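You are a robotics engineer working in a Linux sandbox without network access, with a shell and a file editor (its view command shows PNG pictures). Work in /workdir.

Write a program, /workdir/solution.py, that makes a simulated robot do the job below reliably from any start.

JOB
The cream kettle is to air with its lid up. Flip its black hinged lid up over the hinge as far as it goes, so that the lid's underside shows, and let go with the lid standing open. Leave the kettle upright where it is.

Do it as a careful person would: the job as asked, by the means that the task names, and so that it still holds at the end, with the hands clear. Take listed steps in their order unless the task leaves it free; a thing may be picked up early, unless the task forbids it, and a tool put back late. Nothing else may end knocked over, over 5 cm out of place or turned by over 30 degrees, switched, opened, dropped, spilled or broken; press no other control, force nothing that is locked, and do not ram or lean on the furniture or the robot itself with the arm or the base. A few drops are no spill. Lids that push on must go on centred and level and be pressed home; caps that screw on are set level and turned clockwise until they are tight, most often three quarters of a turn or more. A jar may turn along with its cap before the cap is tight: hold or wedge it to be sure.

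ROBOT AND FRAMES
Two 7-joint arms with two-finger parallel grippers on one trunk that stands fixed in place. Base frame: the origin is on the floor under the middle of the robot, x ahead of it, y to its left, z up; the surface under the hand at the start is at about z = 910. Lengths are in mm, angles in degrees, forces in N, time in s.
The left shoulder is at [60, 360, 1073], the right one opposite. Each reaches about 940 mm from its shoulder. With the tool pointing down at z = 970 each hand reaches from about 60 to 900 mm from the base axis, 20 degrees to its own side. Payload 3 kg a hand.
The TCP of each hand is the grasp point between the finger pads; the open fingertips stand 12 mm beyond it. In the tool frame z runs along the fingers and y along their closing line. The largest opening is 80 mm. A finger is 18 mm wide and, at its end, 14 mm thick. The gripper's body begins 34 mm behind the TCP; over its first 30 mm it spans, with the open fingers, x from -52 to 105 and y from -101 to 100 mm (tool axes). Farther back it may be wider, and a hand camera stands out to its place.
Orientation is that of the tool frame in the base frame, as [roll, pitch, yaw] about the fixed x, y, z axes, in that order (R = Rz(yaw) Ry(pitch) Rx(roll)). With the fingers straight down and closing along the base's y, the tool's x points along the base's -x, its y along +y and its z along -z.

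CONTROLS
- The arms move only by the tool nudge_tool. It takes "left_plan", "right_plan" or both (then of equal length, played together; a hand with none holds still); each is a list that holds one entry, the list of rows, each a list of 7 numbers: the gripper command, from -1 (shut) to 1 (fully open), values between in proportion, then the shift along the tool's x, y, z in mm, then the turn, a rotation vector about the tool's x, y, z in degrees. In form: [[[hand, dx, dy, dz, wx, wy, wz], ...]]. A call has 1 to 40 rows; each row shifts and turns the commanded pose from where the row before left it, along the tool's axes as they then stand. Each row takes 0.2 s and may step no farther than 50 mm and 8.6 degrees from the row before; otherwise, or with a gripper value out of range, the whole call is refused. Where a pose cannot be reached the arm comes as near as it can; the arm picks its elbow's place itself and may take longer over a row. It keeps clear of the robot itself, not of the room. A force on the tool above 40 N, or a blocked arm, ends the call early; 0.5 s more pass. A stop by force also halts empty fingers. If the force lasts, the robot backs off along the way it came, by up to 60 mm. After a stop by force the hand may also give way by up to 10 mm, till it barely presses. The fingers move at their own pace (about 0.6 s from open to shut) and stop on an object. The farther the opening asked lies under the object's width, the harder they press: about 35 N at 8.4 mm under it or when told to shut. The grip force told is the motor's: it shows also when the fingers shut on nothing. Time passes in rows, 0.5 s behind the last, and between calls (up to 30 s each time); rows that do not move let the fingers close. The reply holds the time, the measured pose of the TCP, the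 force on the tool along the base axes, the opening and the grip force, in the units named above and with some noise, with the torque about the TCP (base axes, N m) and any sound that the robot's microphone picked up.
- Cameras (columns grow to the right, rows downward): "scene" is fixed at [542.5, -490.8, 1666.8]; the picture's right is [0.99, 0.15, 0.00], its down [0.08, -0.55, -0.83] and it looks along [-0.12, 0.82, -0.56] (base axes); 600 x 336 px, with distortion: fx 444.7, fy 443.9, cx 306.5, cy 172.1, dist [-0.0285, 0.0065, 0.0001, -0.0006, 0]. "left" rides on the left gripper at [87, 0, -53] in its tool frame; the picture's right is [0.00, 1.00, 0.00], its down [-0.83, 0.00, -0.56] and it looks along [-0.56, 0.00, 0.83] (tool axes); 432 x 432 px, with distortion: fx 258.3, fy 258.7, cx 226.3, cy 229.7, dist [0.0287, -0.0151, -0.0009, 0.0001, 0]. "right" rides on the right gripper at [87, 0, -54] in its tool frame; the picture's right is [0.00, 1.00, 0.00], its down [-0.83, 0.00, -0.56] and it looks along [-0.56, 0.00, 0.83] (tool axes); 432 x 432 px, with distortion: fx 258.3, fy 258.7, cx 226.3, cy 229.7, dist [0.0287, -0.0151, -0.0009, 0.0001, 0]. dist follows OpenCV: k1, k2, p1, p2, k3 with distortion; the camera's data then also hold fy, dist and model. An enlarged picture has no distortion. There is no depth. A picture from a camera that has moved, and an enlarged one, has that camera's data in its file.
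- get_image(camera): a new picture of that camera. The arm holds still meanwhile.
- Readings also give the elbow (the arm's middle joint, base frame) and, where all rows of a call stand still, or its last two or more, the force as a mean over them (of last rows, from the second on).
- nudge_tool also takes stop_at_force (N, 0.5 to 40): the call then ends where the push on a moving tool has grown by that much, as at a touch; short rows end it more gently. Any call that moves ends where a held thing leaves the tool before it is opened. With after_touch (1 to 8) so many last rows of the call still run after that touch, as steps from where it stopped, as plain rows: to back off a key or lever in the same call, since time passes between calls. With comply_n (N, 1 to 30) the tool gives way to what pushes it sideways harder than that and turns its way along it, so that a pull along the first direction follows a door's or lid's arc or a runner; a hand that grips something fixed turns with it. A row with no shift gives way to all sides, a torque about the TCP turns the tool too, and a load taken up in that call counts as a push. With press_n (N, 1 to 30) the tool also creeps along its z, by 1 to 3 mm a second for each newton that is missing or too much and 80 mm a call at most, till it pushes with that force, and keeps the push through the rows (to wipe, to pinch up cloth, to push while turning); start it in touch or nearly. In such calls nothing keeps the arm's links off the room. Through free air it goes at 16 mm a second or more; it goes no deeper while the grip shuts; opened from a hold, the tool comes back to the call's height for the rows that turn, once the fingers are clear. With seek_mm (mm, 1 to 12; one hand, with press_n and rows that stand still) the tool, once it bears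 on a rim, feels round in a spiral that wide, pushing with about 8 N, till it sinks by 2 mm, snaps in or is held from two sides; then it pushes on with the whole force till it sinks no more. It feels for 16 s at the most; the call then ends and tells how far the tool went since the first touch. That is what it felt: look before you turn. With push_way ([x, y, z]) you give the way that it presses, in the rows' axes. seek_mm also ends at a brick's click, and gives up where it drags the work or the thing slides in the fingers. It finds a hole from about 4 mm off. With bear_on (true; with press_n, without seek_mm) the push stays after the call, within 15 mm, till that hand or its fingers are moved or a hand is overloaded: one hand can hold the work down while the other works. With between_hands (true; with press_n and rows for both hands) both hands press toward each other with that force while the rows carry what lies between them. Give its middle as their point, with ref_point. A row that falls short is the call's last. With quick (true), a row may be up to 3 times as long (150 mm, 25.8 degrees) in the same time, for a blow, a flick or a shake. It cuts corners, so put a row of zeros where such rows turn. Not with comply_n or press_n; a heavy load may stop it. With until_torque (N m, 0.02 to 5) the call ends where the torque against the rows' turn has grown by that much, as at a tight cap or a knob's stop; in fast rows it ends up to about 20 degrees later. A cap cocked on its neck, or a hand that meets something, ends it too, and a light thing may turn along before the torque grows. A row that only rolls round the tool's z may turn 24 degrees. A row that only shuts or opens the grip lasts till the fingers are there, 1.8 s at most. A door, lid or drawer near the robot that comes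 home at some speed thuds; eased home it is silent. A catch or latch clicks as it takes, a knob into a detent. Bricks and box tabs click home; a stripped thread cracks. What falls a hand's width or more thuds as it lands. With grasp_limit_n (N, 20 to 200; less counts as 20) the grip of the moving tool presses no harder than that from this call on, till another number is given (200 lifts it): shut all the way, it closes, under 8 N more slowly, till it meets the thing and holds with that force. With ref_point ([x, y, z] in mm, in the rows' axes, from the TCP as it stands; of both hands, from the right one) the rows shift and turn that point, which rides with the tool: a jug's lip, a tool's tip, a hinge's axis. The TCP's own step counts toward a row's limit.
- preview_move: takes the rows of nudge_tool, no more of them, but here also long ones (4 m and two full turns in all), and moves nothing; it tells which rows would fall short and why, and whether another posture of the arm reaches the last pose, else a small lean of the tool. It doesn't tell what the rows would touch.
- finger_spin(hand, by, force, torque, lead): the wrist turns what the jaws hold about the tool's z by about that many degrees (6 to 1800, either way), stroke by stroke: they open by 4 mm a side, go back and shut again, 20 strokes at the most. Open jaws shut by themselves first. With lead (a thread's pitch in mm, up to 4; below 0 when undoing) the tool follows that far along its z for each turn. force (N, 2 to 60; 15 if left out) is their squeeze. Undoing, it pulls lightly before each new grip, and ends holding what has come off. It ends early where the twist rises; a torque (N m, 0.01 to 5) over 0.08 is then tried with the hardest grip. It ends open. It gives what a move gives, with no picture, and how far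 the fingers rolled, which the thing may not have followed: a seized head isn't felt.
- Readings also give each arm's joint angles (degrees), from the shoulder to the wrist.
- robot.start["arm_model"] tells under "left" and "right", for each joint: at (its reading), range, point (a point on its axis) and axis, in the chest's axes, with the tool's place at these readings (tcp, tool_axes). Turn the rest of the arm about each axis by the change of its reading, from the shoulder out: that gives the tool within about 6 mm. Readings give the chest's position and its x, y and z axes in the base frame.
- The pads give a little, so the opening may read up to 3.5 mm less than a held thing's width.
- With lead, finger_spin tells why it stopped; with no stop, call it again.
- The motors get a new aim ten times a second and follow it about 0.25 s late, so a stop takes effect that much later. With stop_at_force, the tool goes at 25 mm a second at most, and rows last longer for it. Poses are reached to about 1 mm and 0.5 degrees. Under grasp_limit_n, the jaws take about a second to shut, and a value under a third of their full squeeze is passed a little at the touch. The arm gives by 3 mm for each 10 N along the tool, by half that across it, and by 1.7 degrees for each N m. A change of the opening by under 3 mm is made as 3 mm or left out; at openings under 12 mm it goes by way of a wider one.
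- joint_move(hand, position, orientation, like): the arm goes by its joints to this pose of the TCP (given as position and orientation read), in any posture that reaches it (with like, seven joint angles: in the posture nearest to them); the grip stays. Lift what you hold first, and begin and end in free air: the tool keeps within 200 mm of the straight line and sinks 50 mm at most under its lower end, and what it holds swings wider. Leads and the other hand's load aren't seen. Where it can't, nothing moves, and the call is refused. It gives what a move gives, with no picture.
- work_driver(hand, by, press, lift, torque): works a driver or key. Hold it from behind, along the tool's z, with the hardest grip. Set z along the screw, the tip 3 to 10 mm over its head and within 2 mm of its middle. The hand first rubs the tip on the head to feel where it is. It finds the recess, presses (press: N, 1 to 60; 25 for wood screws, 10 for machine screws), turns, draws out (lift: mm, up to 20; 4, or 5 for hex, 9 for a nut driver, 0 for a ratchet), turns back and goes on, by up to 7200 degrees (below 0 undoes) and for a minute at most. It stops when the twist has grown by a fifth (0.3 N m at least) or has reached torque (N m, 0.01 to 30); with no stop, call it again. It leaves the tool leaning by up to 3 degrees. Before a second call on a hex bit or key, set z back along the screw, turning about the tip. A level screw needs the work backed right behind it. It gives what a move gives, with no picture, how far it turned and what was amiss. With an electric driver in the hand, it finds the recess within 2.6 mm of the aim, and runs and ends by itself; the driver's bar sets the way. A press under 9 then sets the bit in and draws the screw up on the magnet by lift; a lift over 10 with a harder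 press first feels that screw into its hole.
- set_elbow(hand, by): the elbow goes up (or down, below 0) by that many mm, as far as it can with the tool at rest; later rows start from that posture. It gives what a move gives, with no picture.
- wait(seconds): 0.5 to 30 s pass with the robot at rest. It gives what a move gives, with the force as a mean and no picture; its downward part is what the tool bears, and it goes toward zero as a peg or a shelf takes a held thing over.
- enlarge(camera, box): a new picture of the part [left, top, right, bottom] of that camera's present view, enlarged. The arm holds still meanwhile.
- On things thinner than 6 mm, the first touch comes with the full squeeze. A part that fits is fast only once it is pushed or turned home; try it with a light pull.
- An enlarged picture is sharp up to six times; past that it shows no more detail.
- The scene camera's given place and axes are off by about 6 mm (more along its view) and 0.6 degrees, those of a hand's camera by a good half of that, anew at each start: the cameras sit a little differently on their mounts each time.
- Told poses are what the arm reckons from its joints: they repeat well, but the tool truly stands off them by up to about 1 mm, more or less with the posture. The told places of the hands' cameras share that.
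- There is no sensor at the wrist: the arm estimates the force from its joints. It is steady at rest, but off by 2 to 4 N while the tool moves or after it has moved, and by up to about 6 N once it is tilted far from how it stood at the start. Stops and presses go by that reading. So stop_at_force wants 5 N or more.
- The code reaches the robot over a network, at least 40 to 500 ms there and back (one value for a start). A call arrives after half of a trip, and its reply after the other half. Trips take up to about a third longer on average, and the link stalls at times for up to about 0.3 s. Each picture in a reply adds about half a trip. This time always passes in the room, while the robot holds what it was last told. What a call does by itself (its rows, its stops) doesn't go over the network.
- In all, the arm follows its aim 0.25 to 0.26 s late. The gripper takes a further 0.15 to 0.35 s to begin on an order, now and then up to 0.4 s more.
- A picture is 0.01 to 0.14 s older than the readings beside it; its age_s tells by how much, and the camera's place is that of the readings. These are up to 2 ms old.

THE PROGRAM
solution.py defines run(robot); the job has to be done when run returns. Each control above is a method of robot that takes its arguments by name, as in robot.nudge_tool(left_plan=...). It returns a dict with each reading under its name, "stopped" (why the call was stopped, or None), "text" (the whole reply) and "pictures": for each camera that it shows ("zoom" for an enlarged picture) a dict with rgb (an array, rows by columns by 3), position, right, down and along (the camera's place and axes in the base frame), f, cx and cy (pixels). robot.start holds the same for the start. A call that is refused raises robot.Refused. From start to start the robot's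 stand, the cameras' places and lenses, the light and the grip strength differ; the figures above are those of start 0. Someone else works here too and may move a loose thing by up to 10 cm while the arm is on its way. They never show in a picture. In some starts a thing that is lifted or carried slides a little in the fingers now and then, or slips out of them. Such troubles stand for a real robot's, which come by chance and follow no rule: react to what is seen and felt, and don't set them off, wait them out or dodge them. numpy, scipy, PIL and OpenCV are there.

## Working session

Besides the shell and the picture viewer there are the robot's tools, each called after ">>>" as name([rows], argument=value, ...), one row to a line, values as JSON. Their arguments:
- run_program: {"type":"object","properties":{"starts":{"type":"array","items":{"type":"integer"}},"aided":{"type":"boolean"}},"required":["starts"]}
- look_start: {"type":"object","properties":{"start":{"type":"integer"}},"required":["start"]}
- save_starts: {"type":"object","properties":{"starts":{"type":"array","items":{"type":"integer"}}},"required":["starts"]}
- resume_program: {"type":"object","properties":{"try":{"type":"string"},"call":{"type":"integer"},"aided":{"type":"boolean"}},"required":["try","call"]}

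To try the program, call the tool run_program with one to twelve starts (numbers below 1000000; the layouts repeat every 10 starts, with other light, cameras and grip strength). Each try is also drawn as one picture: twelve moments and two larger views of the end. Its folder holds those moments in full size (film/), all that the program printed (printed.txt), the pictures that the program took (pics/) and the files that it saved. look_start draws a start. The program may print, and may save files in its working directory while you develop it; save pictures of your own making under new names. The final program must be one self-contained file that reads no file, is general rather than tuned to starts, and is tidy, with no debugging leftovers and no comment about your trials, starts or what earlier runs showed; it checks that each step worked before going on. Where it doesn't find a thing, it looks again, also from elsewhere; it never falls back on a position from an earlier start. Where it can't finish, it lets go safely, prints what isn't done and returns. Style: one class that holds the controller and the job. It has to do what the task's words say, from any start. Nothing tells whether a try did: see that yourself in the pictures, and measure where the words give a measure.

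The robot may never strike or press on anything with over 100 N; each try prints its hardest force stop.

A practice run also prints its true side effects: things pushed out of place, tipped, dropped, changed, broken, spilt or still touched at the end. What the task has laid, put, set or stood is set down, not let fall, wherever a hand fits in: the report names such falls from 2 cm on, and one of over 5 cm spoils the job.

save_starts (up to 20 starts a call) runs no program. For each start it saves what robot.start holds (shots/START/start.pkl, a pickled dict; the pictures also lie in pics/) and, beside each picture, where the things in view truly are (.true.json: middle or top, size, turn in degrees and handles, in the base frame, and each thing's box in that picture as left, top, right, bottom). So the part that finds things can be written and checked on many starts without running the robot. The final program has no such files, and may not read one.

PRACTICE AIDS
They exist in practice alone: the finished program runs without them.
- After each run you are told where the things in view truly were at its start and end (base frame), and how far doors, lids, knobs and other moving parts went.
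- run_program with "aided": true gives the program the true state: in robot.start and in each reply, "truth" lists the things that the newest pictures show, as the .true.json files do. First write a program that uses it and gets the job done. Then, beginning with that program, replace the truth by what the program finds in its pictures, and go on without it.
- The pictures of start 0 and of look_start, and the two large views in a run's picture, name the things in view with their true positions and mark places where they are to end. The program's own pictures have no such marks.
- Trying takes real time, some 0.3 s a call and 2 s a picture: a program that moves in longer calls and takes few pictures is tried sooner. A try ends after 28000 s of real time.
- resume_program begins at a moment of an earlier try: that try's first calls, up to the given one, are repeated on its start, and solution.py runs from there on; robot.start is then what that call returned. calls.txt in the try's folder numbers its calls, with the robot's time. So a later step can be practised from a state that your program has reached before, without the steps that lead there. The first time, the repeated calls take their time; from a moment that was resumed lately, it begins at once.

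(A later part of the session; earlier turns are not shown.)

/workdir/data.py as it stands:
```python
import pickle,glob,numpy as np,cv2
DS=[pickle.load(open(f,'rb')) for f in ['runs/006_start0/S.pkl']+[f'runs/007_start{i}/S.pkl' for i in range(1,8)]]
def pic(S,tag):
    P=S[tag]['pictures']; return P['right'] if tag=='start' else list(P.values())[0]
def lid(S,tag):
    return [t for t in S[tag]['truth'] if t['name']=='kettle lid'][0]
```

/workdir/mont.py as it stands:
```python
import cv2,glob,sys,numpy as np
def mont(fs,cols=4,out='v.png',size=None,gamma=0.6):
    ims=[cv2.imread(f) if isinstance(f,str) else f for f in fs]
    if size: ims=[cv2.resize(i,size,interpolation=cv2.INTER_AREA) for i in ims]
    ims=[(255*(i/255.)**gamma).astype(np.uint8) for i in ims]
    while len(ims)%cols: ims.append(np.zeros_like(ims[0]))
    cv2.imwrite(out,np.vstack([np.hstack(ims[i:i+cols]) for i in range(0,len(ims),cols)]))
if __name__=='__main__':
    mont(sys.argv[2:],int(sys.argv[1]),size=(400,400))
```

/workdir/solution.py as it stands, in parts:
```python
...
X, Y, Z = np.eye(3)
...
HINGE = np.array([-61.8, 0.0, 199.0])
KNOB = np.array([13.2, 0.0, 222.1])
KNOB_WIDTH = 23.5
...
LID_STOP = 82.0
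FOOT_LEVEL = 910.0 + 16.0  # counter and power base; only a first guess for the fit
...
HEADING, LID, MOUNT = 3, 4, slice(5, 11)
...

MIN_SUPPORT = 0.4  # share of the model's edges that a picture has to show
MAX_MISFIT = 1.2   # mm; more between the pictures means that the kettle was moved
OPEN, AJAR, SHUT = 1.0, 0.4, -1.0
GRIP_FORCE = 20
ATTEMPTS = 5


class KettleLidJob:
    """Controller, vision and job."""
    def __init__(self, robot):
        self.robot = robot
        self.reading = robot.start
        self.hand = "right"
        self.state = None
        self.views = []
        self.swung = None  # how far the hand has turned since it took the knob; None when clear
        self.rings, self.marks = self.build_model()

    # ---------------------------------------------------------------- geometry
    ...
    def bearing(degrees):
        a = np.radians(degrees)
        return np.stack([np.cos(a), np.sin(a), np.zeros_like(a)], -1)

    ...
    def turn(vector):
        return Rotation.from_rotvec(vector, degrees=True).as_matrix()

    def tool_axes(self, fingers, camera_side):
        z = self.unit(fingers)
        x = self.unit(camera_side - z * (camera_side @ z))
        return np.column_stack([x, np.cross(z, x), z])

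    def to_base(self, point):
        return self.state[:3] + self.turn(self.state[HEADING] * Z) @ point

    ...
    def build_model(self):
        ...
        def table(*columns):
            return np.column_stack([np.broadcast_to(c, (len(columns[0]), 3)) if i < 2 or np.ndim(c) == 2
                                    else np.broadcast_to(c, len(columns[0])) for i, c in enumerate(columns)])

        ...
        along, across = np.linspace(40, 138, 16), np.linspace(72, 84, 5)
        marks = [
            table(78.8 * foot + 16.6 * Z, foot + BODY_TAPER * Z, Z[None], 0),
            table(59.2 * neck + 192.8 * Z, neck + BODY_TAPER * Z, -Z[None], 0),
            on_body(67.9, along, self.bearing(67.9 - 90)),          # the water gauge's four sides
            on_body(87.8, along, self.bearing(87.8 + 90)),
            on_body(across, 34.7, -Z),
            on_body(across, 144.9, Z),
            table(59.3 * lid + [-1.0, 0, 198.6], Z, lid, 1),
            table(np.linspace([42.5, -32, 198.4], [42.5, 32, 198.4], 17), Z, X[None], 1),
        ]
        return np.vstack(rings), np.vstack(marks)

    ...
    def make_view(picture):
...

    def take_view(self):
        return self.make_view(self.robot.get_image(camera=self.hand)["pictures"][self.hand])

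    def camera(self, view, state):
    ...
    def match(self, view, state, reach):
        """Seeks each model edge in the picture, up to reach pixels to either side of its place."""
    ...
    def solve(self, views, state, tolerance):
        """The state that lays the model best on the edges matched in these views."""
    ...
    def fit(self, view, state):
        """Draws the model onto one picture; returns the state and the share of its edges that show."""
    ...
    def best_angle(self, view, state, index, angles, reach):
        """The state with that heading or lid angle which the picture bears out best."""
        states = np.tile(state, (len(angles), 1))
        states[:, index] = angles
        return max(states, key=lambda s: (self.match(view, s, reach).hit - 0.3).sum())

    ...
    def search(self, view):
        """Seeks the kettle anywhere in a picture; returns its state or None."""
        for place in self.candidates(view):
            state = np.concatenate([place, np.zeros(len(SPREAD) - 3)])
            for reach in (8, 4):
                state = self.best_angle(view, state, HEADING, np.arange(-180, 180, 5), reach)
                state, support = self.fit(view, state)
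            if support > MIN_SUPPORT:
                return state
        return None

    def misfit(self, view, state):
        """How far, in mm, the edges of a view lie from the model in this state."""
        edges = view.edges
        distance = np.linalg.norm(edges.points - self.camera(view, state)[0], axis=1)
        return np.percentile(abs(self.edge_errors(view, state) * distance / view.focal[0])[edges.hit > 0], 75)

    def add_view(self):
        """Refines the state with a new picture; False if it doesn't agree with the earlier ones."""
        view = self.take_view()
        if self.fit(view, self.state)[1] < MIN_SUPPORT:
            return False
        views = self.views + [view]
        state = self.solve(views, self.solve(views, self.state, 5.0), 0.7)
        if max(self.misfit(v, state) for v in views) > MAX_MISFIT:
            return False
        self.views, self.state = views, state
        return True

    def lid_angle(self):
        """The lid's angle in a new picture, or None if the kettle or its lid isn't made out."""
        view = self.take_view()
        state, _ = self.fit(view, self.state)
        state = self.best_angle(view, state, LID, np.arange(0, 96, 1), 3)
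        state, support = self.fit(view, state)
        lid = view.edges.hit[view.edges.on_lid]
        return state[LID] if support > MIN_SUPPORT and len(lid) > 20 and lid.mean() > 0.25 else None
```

```bash
cd /workdir; python3 - <<'E'
s=open('solution.py').read()
s=s.replace('''MIN_SUPPORT = 0.4  # share of the model's edges that a picture has to show
MAX_MISFIT = 1.2   # mm; more between the pictures means that the kettle was moved
OPEN, AJAR, SHUT = 1.0, 0.4, -1.0
GRIP_FORCE = 20
ATTEMPTS = 5
''','''MIN_SUPPORT = 0.33  # share of the model's edges that a picture has to show
MAX_MISFIT = 1.5    # mm; more between the pictures means that the kettle was moved
LID_TOLERANCE = 4   # degrees within which the lid counts as shut, or as at its stop
OPEN, AJAR, SHUT = 1.0, 0.4, -1.0
GRIP_FORCE = 20
ATTEMPTS = 6
SIDE = {"left": 1, "right": -1}
''')
s=s.replace('''        self.state = None
        self.views = []
        self.swung = None  # how far the hand has turned since it took the knob; None when clear
''','''        self.state = None
        self.views = []
        self.at_kettle = False
        self.hinge_in_tool = None  # point and axis, while the knob is held
''')
s=s.replace('''            table(59.3 * lid + [-1.0, 0, 198.6], Z, lid, 1),
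            table(np.linspace([42.5, -32, 198.4], [42.5, 32, 198.4], 17), Z, X[None], 1),
        ]
''','''        ]
        for face in (Z, -Z):                                        # the lid's round and straight edges
            marks += [table(59.3 * lid + [-1.0, 0, 198.6], face, lid, 1),
                      table(np.linspace([42.5, -32, 198.4], [42.5, 32, 198.4], 17), face, X[None], 1)]
''')
s=s.replace('''    def take_view(self):
        return self.make_view(self.robot.get_image(camera=self.hand)["pictures"][self.hand])
''','''    def take_view(self, hand=None):
        hand = hand or self.hand
        return self.make_view(self.robot.get_image(camera=hand)["pictures"][hand])
''')
s=s.replace('''                state, support = self.fit(view, state)
            if support > MIN_SUPPORT:
                return state
        return None
''','''                state, _ = self.fit(view, state)
                state = self.best_angle(view, state, LID, [0, LID_STOP], reach)
            state, support = self.fit(view, state)
            if support > MIN_SUPPORT:
                return state
        return None
''')
i=s.index('    def add_view(self):')
s=s[:i]+'''    def add_view(self):
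        """Refines the state with a new picture, which has to agree with the earlier ones."""
        view = self.take_view()
        if self.fit(view, self.state)[1] < MIN_SUPPORT:
            raise RuntimeError("the kettle isn't seen where it stood")
        views = self.views + [view]
        state = self.solve(views, self.solve(views, self.state, 5.0), 0.7)
        if max(self.misfit(v, state) for v in views) > MAX_MISFIT:
            raise RuntimeError("the pictures disagree on where the kettle stands")
        self.views, self.state = views, state

    def lid_angle(self, view, state):
        """The lid's angle in this picture of a kettle in this state; None if the lid isn't made out."""
        state = self.best_angle(view, state, LID, np.arange(0.0, 96), 3)
        edges = self.match(view, state, 3)
        hits = edges.hit[edges.on_lid]
        return state[LID] if len(hits) > 20 and hits.mean() > 0.25 else None

    def lid_stands_open(self):
        view = self.take_view()
        expected = self.state.copy()
        expected[LID] = LID_STOP
        state, support = self.fit(view, expected)
        angle = self.lid_angle(view, state) if support > MIN_SUPPORT else None
        return angle is not None and angle > LID_STOP - LID_TOLERANCE

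    # ---------------------------------------------------------------- motion

    def tool_pose(self, hand=None):
        hand = hand or self.hand
        return (np.array(self.reading[hand + "_position"], float),
                Rotation.from_euler("xyz", self.reading[hand + "_orientation"], degrees=True).as_matrix())

    def rows_through(self, poses, grip, hand=None):
        """Rows that lead the tool in straight lines through these poses and let it settle."""
        position, axes = self.tool_pose(hand)
        rows = []
        for goal, goal_axes in poses:
            shift, twist = goal - position, Rotation.from_matrix(axes.T @ goal_axes).as_rotvec(degrees=True)
            count = int(max(np.linalg.norm(shift) / 30, np.linalg.norm(twist) / 7)) + 1
            for _ in range(count):
                rows.append([grip, *(axes.T @ shift / count).tolist(), *(twist / count).tolist()])
                axes = axes @ self.turn(twist / count)
            position = goal
        return rows + [[grip] + [0] * 6]

    def play(self, rows, hand=None, **options):
        for first in range(0, len(rows), 40):
            self.reading = self.robot.nudge_tool(**{(hand or self.hand) + "_plan": [rows[first:first + 40]]}, **options)
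            if self.reading["stopped"]:
                raise RuntimeError(f"the arm was stopped: {self.reading['stopped']}")

    def move(self, position, axes, grip=OPEN, hand=None, **options):
        self.play(self.rows_through([(position, axes)], grip, hand), hand, **options)
        reached, reached_axes = self.tool_pose(hand)
        if np.linalg.norm(reached - position) > 5 or Rotation.from_matrix(reached_axes.T @ axes).magnitude() > 0.05:
            raise RuntimeError("the arm fell short of its pose")

    def set_grip(self, grip, **options):
        self.play([[grip] + [0] * 6], **options)

    def holds_knob(self):
        return abs(self.reading[self.hand + "_width"] - KNOB_WIDTH) < 5 and self.reading[self.hand + "_finger_force"] > 8

    def tilt(self):
        """How far the fingers lean from straight down, which a held lid follows."""
        return np.degrees(np.arccos(np.clip(-self.tool_pose()[1][2, 2], -1, 1)))

    def swing(self, by):
        """Turns the hand about the lid's hinge; positive opens."""
        point, axis = self.hinge_in_tool
        count = int(abs(by) / 3) + 1
        rows = [[SHUT, 0, 0, 0, *(axis * by / count).tolist()]] * count + [[SHUT] + [0] * 6]
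        self.play(rows, ref_point=point.tolist(), stop_at_force=25)

    def let_go(self):
        """Opens the fingers and draws them straight back, clear of the lid."""
        self.hinge_in_tool = None
        self.set_grip(AJAR)
        position, axes = self.tool_pose()
        self.move(position - 90 * axes[:, 2], axes, AJAR)
        self.at_kettle = False

    # ---------------------------------------------------------------- the job

    def lookout(self, place):
        """A pose on the robot's side of a place, above even a raised lid, that has it in view."""
        return np.array([min(place[0] - 100, 520), place[1], place[2] + 360]), self.tool_axes(-Z, -X)

    def park(self, hand, place):
        """Takes a hand out to its own side, away from the work at this place."""
        if SIDE[hand] * (self.tool_pose(hand)[0][1] - place[1]) < 320:
            self.move(np.array([380, place[1] + SIDE[hand] * 330, FOOT_LEVEL + 430]), self.tool_axes(-Z, -X), hand=hand)

    def find(self):
        """Finds the kettle roughly: from where the hands are, else from further places."""
        for spot in (None, (400, 150), (330, 350), (500, 250)):
            found = []
            for hand in SIDE:
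                if spot:
                    self.move(np.array([spot[0], SIDE[hand] * spot[1], FOOT_LEVEL + 430]), self.tool_axes(-Z, -X), hand=hand)
                view = self.take_view(hand)
                state = self.search(view)
                if state is not None:
                    found.append((view.edges.hit.sum(), state))
            if found:
                self.state = max(found, key=lambda f: f[0])[1]
                return
        raise RuntimeError("the kettle isn't found")

    def survey(self):
        """Looks at the kettle from above and from the side, with the hand on the side of its hinge."""
        self.find()
        self.hand, other = ("right", "left") if self.bearing(self.state[HEADING])[1] >= 0 else ("left", "right")
        self.park(other, self.state[:3])
        self.move(*self.lookout(self.state[:3]))
        view = self.take_view()
        state = self.search(view)
        if state is None or SIDE[self.hand] * self.bearing(state[HEADING])[1] > 0.3:
            raise RuntimeError("a closer look doesn't show the kettle as it was found")
        self.state, self.views = state, [view]
        self.move(self.state[:3] + [-175, 0, 270], self.tool_axes(X - Z, -X))
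        self.add_view()
        angle = self.lid_angle(self.views[-1], self.state)
        if angle is None or abs(angle - self.state[LID]) > LID_TOLERANCE:
            raise RuntimeError("the lid isn't seen clearly as shut or as open")

    def knob_pose(self, above=0.0):
        """Over the knob, closing along the hinge; the camera on the spout's side swings up and clear."""
        return self.to_base(KNOB + (above + 0.5) * Z), self.tool_axes(-Z, self.bearing(self.state[HEADING]))

    def take_knob(self):
        if self.bearing(self.state[HEADING])[0] < -0.65:
            raise RuntimeError("the hinge faces the wall, where the hand has no room to follow the lid")
        self.move(*self.knob_pose(100))
        self.add_view()
        self.at_kettle = True
        self.move(*self.knob_pose(40), AJAR)
        self.add_view()
        self.move(*self.knob_pose(), AJAR, stop_at_force=10)
        self.add_view()
        if np.linalg.norm(self.tool_pose()[0] - self.knob_pose()[0]) > 1.5:
            self.move(*self.knob_pose(), AJAR, stop_at_force=10)
        self.set_grip(SHUT, grasp_limit_n=GRIP_FORCE)
        if not self.holds_knob():
            self.play([[SHUT] + [0] * 6] * 4)
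        if not self.holds_knob():
            raise RuntimeError("the fingers didn't close on the knob")
        position, axes = self.tool_pose()
        self.hinge_in_tool = axes.T @ (self.to_base(HINGE) - position), axes.T @ self.bearing(self.state[HEADING] - 90)

    def raise_lid(self):
        """Swings the lid to its stop, and makes up for what the knob has slid in the fingers."""
        self.swing(LID_STOP)
        for _ in range(2):
            if not self.holds_knob():
                raise RuntimeError("the knob slipped out of the fingers")
            angle = self.lid_angle(self.take_view(), self.state)
            if angle is None or angle > LID_STOP - 2.5:
                return
            self.swing(min(LID_STOP - angle, 5))

    def withdraw(self):
        """Lowers a lid that is still held, lets go, and takes the hand up and back toward the robot."""
        if self.hinge_in_tool is not None and self.holds_knob() and self.tilt() < LID_STOP - LID_TOLERANCE:
            try:
                self.swing(2 - self.tilt())
            except RuntimeError as trouble:
                print(f"The lid couldn't be lowered: {trouble}.")
        if self.at_kettle:
            self.let_go()
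        if self.state is not None:
            position, _ = self.tool_pose()
            self.move(*self.lookout([min(position[0] + 100, self.state[0] - 40), position[1], FOOT_LEVEL]))

    def attempt(self):
        self.survey()
        if self.state[LID] < LID_STOP / 2:
            self.take_knob()
            self.raise_lid()
            self.let_go()
            self.reading = self.robot.wait(seconds=1)
            if not self.lid_stands_open():
                raise RuntimeError("the lid isn't seen standing open")

    def run(self):
        for _ in range(ATTEMPTS):
            done = False
            try:
                self.attempt()
                done = True
            except (RuntimeError, self.robot.Refused) as trouble:
                print(f"Setback: {trouble}.")
            try:
                self.withdraw()
            except (RuntimeError, self.robot.Refused) as trouble:
                print(f"Setback while withdrawing: {trouble}.")
                done = False
            if done:
                print("Done: the kettle's lid stands open at its stop and the hands are clear.")
                return
        print("Not done: the kettle's lid wasn't seen standing open.")


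def run(robot):
    KettleLidJob(robot).run()
'''
open('solution.py','w').write(s)
E
cat > t3.py <<'E'
import pickle,json,time,numpy as np,types
from solution import *
from data import *
np.set_printoptions(precision=1,suppress=True,linewidth=160)
rng=np.random.default_rng(0)
for S in DS:
    tr=np.array([588.1,lid(S,'side')['centre'][1]+3.2,926,90])
    J=KettleLidJob(types.SimpleNamespace(start=S['start']))
    v=J.make_view(pic(S,'front')); J.state=J.search(v); J.views=[v]; out=''
    for t in('side','top','near','at'):
        keep=J.state.copy(),list(J.views); res=''
        for d in (3,6,12,25,60):
            v=J.make_view(pic(S,t)); sh=J.bearing(rng.uniform(0,360))*d; v.position-=sh; J.take_view=lambda:v
            try: J.add_view(); res+=' %.1f'%np.linalg.norm(J.state[:3]-tr[:3]-sh)
            except RuntimeError as e: res+=' x'
            J.state,J.views=keep[0].copy(),list(keep[1])
        v=J.make_view(pic(S,t)); J.add_view(); out+=' | '+t+res
        if t=='side': out+=' lid %s'%J.lid_angle(v,J.state)
    v=J.make_view(pic(S,'held')); out+=' | held %s %s'%(J.lid_angle(v,J.state),lid(S,'held')['now'])
    v=J.make_view(pic(S,'back')); out+=' back %s %s'%(J.lid_stands_open(),lid(S,'back')['now'])
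    v=J.make_view(pic(S,'check')); s=J.state.copy(); s[5:]=0; s,su=J.fit(v,s); out+=' check %s %.2f'%(J.lid_angle(v,s),su)
    print(out)
E
python3 t3.py
```

```text
 | side 9.7 x 22.1 43.1 x lid 0.0 | top 4.7 9.4 x x x | near x x x x x | at x x x x x | held 74.0 73.1 back False -0.0 check 0.0 0.81
 | side 4.4 x x x x lid 0.0 | top 4.7 9.6 x x x | near 3.5 x x x x | at x x x x x | held 78.0 78.1 back True 82.0 check 81.0 0.73
 | side 8.1 x x x x lid 0.0 | top 4.8 10.0 x x x | near x x x x x | at x x x x x | held 74.0 73.6 back False -0.0 check 0.0 0.80
 | side 5.3 x x x x lid 0.0 | top 4.1 10.2 18.7 x x | near x x x x x | at x x x x x | held 81.0 80.9 back True 82.0 check 82.0 0.74
 | side 15.5 12.4 25.4 x x lid 0.0 | top 4.9 9.6 19.1 x x | near x x x x x | at x x x x x | held 78.0 78.4 back True 81.7 check 81.0 0.73
 | side 7.4 x x x x lid 0.0 | top 5.1 9.9 18.5 x x | near x x x x x | at x x x x x | held 81.0 80.4 back True 82.0 check 81.0 0.72
 | side 11.5 15.0 20.1 x x lid 0.0 | top 4.6 9.6 x x x | near x x x x x | at x x x x x | held 80.0 80.2 back True 82.0 check 82.0 0.73
 | side 10.6 19.0 x x x lid 0.0 | top 5.8 9.1 20.3 x x | near x x x x x | at x x x x x | held None 80.9 back True 82.0 check 81.0 0.76
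```

```bash
cd /workdir; python3 - <<'E'
s=open('solution.py').read()
s=s.replace('''    def park(self, hand, place):''','''    def look_from(self, azimuth, lean, distance, height):
        """Adds a view from this side of the kettle, with the fingers leaning toward it."""
        out = self.bearing(azimuth)
        self.move(self.state[:3] + distance * out + height * Z, self.tool_axes(-Z - np.tan(np.radians(lean)) * out, out))
        self.add_view()

    def park(self, hand, place):''')
s=s.replace('''        self.move(self.state[:3] + [-175, 0, 270], self.tool_axes(X - Z, -X))
        self.add_view()
''','''        self.look_from(180, 45, 175, 270)
''')
s=s.replace('''        self.move(*self.knob_pose(100))
''','''        self.look_from(180 + 50 * SIDE[self.hand], 25, 110, 300)
        self.move(*self.knob_pose(100))
''')
open('solution.py','w').write(s)
E
```

```text
(no output)
```

>>> run_program(starts=[20,21,22])

```text
start 20: the program ran to its end; ended at 42 s after 23 calls; force stops 0; side effects: none; picture: runs/008_start20/film.png
truly, at the start (base frame, mm): kettle lid middle [589.0, 65.0, 1125.0], turned to -0.0 degrees (shut 0.0, open 82.0)
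truly, at the end (base frame, mm): kettle lid middle [589.0, 15.0, 1182.0], turned to 82.0 degrees (shut 0.0, open 82.0); kettle middle [588.0, 36.0, 1024.0], turned -90.0 degrees; kettle switch middle [491.0, 12.0, 948.0], turned to 0.0 degrees (shut 0.0, open 14.0); dial middle [348.0, -200.0, 958.0], turned to 0.0 degrees (shut 0.0, open 355.0); tea infuser middle [488.0, -180.0, 965.0], turned 90.0 degrees; kitchen timer middle [348.0, -200.0, 927.0], turned -90.0 degrees; kettle base middle [588.0, 68.0, 921.0], turned -90.0 degrees; kettle base plug middle [830.0, -190.0, 1090.0], turned -90.0 degrees
truly, parts that move: kettle lid turns from 0 (shut) to 82 (open) degrees: -0 at the start, -0 to 82 on the way, 82 at the end; kettle switch turns from 0 (shut) to 14 (open) degrees: 0 at the start, 0 to 0 on the way, 0 at the end; dial turns from 0 (shut) to 355 (open) degrees: 0 at the start, 0 to 0 on the way, 0 at the end
Done: the kettle's lid stands open at its stop and the hands are clear.

start 21: the program ran to its end; ended at 48 s after 23 calls; force stops 0; side effects: none; picture: runs/008_start21/film.png
truly, at the start (base frame, mm): kettle lid middle [589.0, 15.0, 1125.0], turned to -0.0 degrees (shut 0.0, open 82.0); tumbler middle [728.0, -100.0, 1706.0], turned 90.0 degrees; canister middle [728.0, -320.0, 1727.0], turned -90.0 degrees
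truly, at the end (base frame, mm): kettle lid middle [588.0, -36.0, 1182.0], turned to 82.0 degrees (shut 0.0, open 82.0); kettle middle [588.0, -14.0, 1024.0], turned -90.0 degrees; kettle switch middle [491.0, -38.0, 948.0], turned to 0.0 degrees (shut 0.0, open 14.0); dial middle [348.0, -250.0, 958.0], turned to 0.0 degrees (shut 0.0, open 355.0); tea infuser middle [488.0, -230.0, 965.0], turned 90.0 degrees; kitchen timer middle [348.0, -250.0, 927.0], turned -90.0 degrees; kettle base middle [588.0, 18.0, 921.0], turned -90.0 degrees; kettle base plug middle [830.0, -240.0, 1090.0], turned -90.0 degrees
truly, parts that move: kettle lid turns from 0 (shut) to 82 (open) degrees: -0 at the start, -0 to 82 on the way, 82 at the end; kettle switch turns from 0 (shut) to 14 (open) degrees: 0 at the start, 0 to 0 on the way, 0 at the end; dial turns from 0 (shut) to 355 (open) degrees: 0 at the start, 0 to 0 on the way, 0 at the end
Done: the kettle's lid stands open at its stop and the hands are clear.

start 22: the program ran to its end; ended at 41 s after 23 calls; force stops 0; side effects: none; picture: runs/008_start22/film.png
truly, at the start (base frame, mm): kettle lid middle [589.0, -35.0, 1125.0], turned to -0.0 degrees (shut 0.0, open 82.0); tumbler middle [728.0, -150.0, 1706.0], turned 90.0 degrees; kettle middle [588.0, -63.0, 1024.0], turned -90.0 degrees
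truly, at the end (base frame, mm): kettle lid middle [589.0, -86.0, 1182.0], turned to 82.0 degrees (shut 0.0, open 82.0); kettle middle [588.0, -64.0, 1024.0], turned -90.0 degrees; kettle switch middle [492.0, -88.0, 948.0], turned to 0.0 degrees (shut 0.0, open 14.0); dial middle [348.0, -300.0, 958.0], turned to 0.0 degrees (shut 0.0, open 355.0); tea infuser middle [488.0, -280.0, 965.0], turned 90.0 degrees; kitchen timer middle [348.0, -300.0, 927.0], turned -90.0 degrees; kettle base middle [588.0, -32.0, 921.0], turned -90.0 degrees; kettle base plug middle [830.0, -290.0, 1090.0], turned -90.0 degrees
truly, parts that move: kettle lid turns from 0 (shut) to 82 (open) degrees: -0 at the start, -0 to 82 on the way, 82 at the end; kettle switch turns from 0 (shut) to 14 (open) degrees: 0 at the start, 0 to 0 on the way, 0 at the end; dial turns from 0 (shut) to 355 (open) degrees: 0 at the start, 0 to 0 on the way, 0 at the end
Done: the kettle's lid stands open at its stop and the hands are clear.
```

View /workdir/runs/008_start21/film.png

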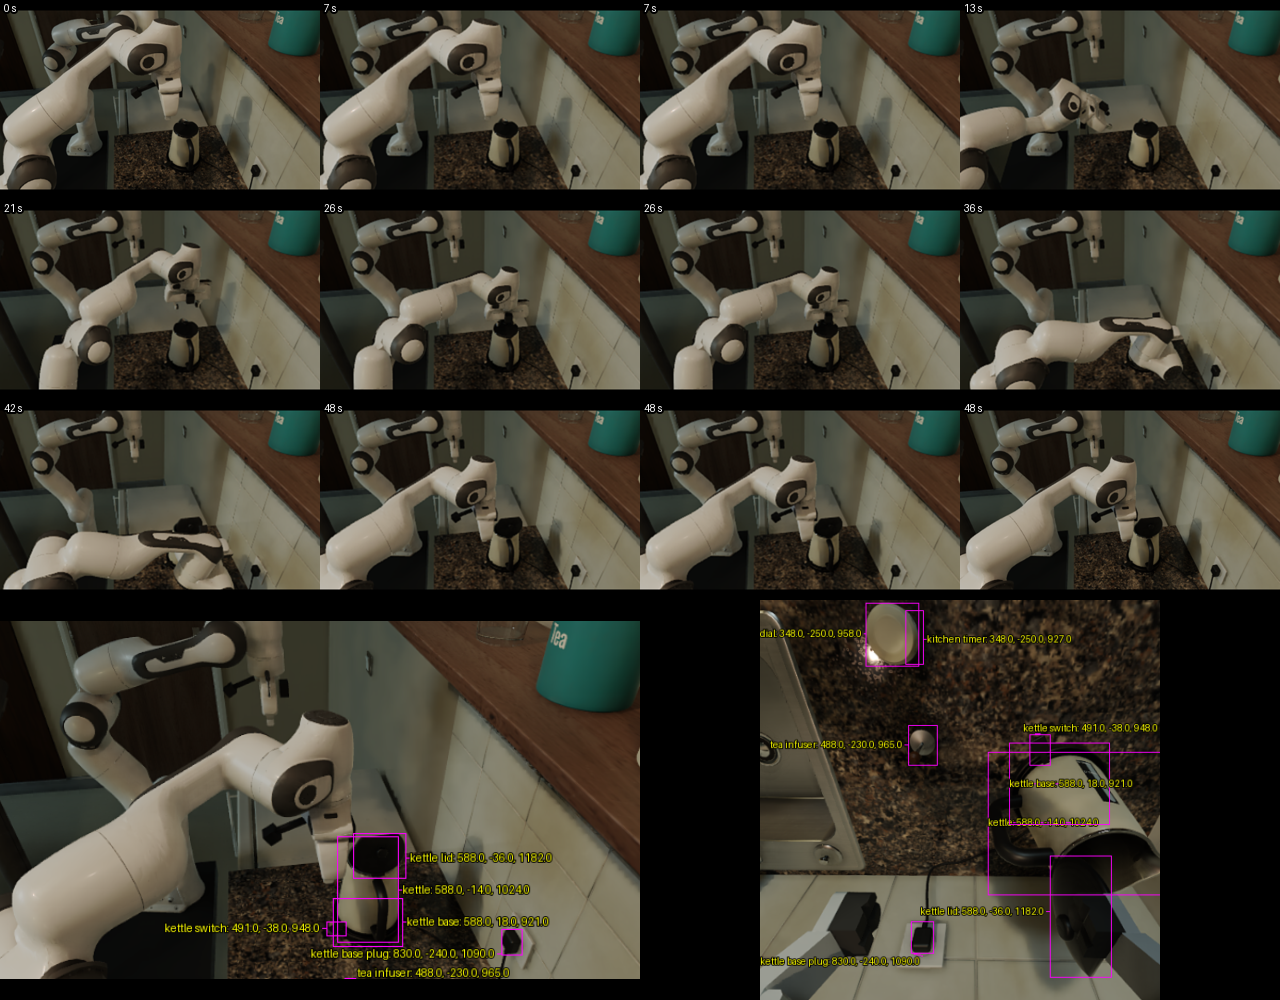

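```bash
cd /workdir; cat runs/008_start21/calls.txt; cp solution.py sol_v1.py; python3 mont.py 4 $(ls runs/008_start21/pics/*right.png | tail -8)
```

```text
1 0.2 s get_image
2 2.6 s get_image
3 6.6 s nudge_tool
4 9.3 s nudge_tool
5 9.6 s get_image
6 13.3 s nudge_tool
7 13.6 s get_image
8 17.3 s nudge_tool
9 17.6 s get_image
10 20.6 s nudge_tool
11 20.9 s get_image
12 23.0 s nudge_tool
13 23.3 s get_image
14 26.4 s nudge_tool
15 26.7 s get_image
16 29.8 s nudge_tool
17 36.4 s nudge_tool
18 36.7 s get_image
19 38.7 s nudge_tool
20 40.5 s nudge_tool
21 42.3 s wait
22 42.6 s get_image
23 47.7 s nudge_tool
```

View /workdir/v.png

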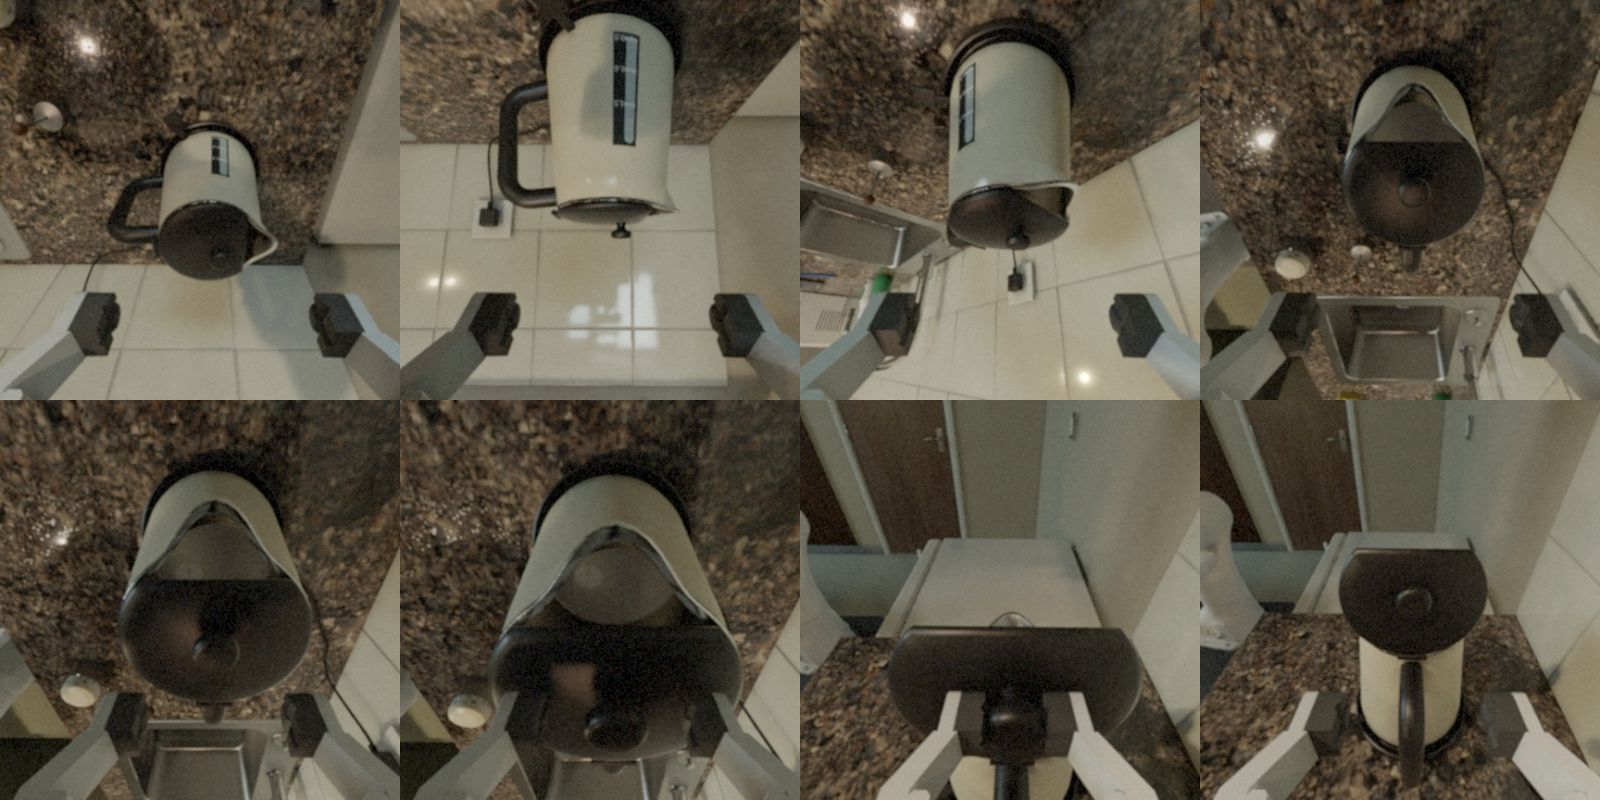

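```bash
cd /workdir; cat > dbg_tail.py <<'E'

class Dbg(KettleLidJob):
    log=''
    def add_view(s):
        super().add_view(); s.log+=' %.2f/%.2f'%(s.views[-1].edges.hit.mean(),max(s.misfit(v,s.state) for v in s.views))
    def lid_angle(s,v,st):
        a=super().lid_angle(v,st); t=st.copy(); t[LID]=a or 0; e=s.match(v,t,3); s.log+=' lid%s(%.2f,%d)'%(a,e.hit[e.on_lid].mean(),e.on_lid.sum()); return a
    def swing(s,by):
        s.log+=' F0%s'%s.reading[s.hand+'_wrist_force']
        super().swing(by); s.log+=' swing%.0f F%s w%s'%(by,s.reading[s.hand+'_wrist_force'],s.reading[s.hand+'_width'])
def run(robot):
    j=Dbg(robot); j.run(); print(j.log,np.round(j.state,1).tolist())
E
cat sol_v1.py dbg_tail.py > solution.py
```

```text
(no output)
```

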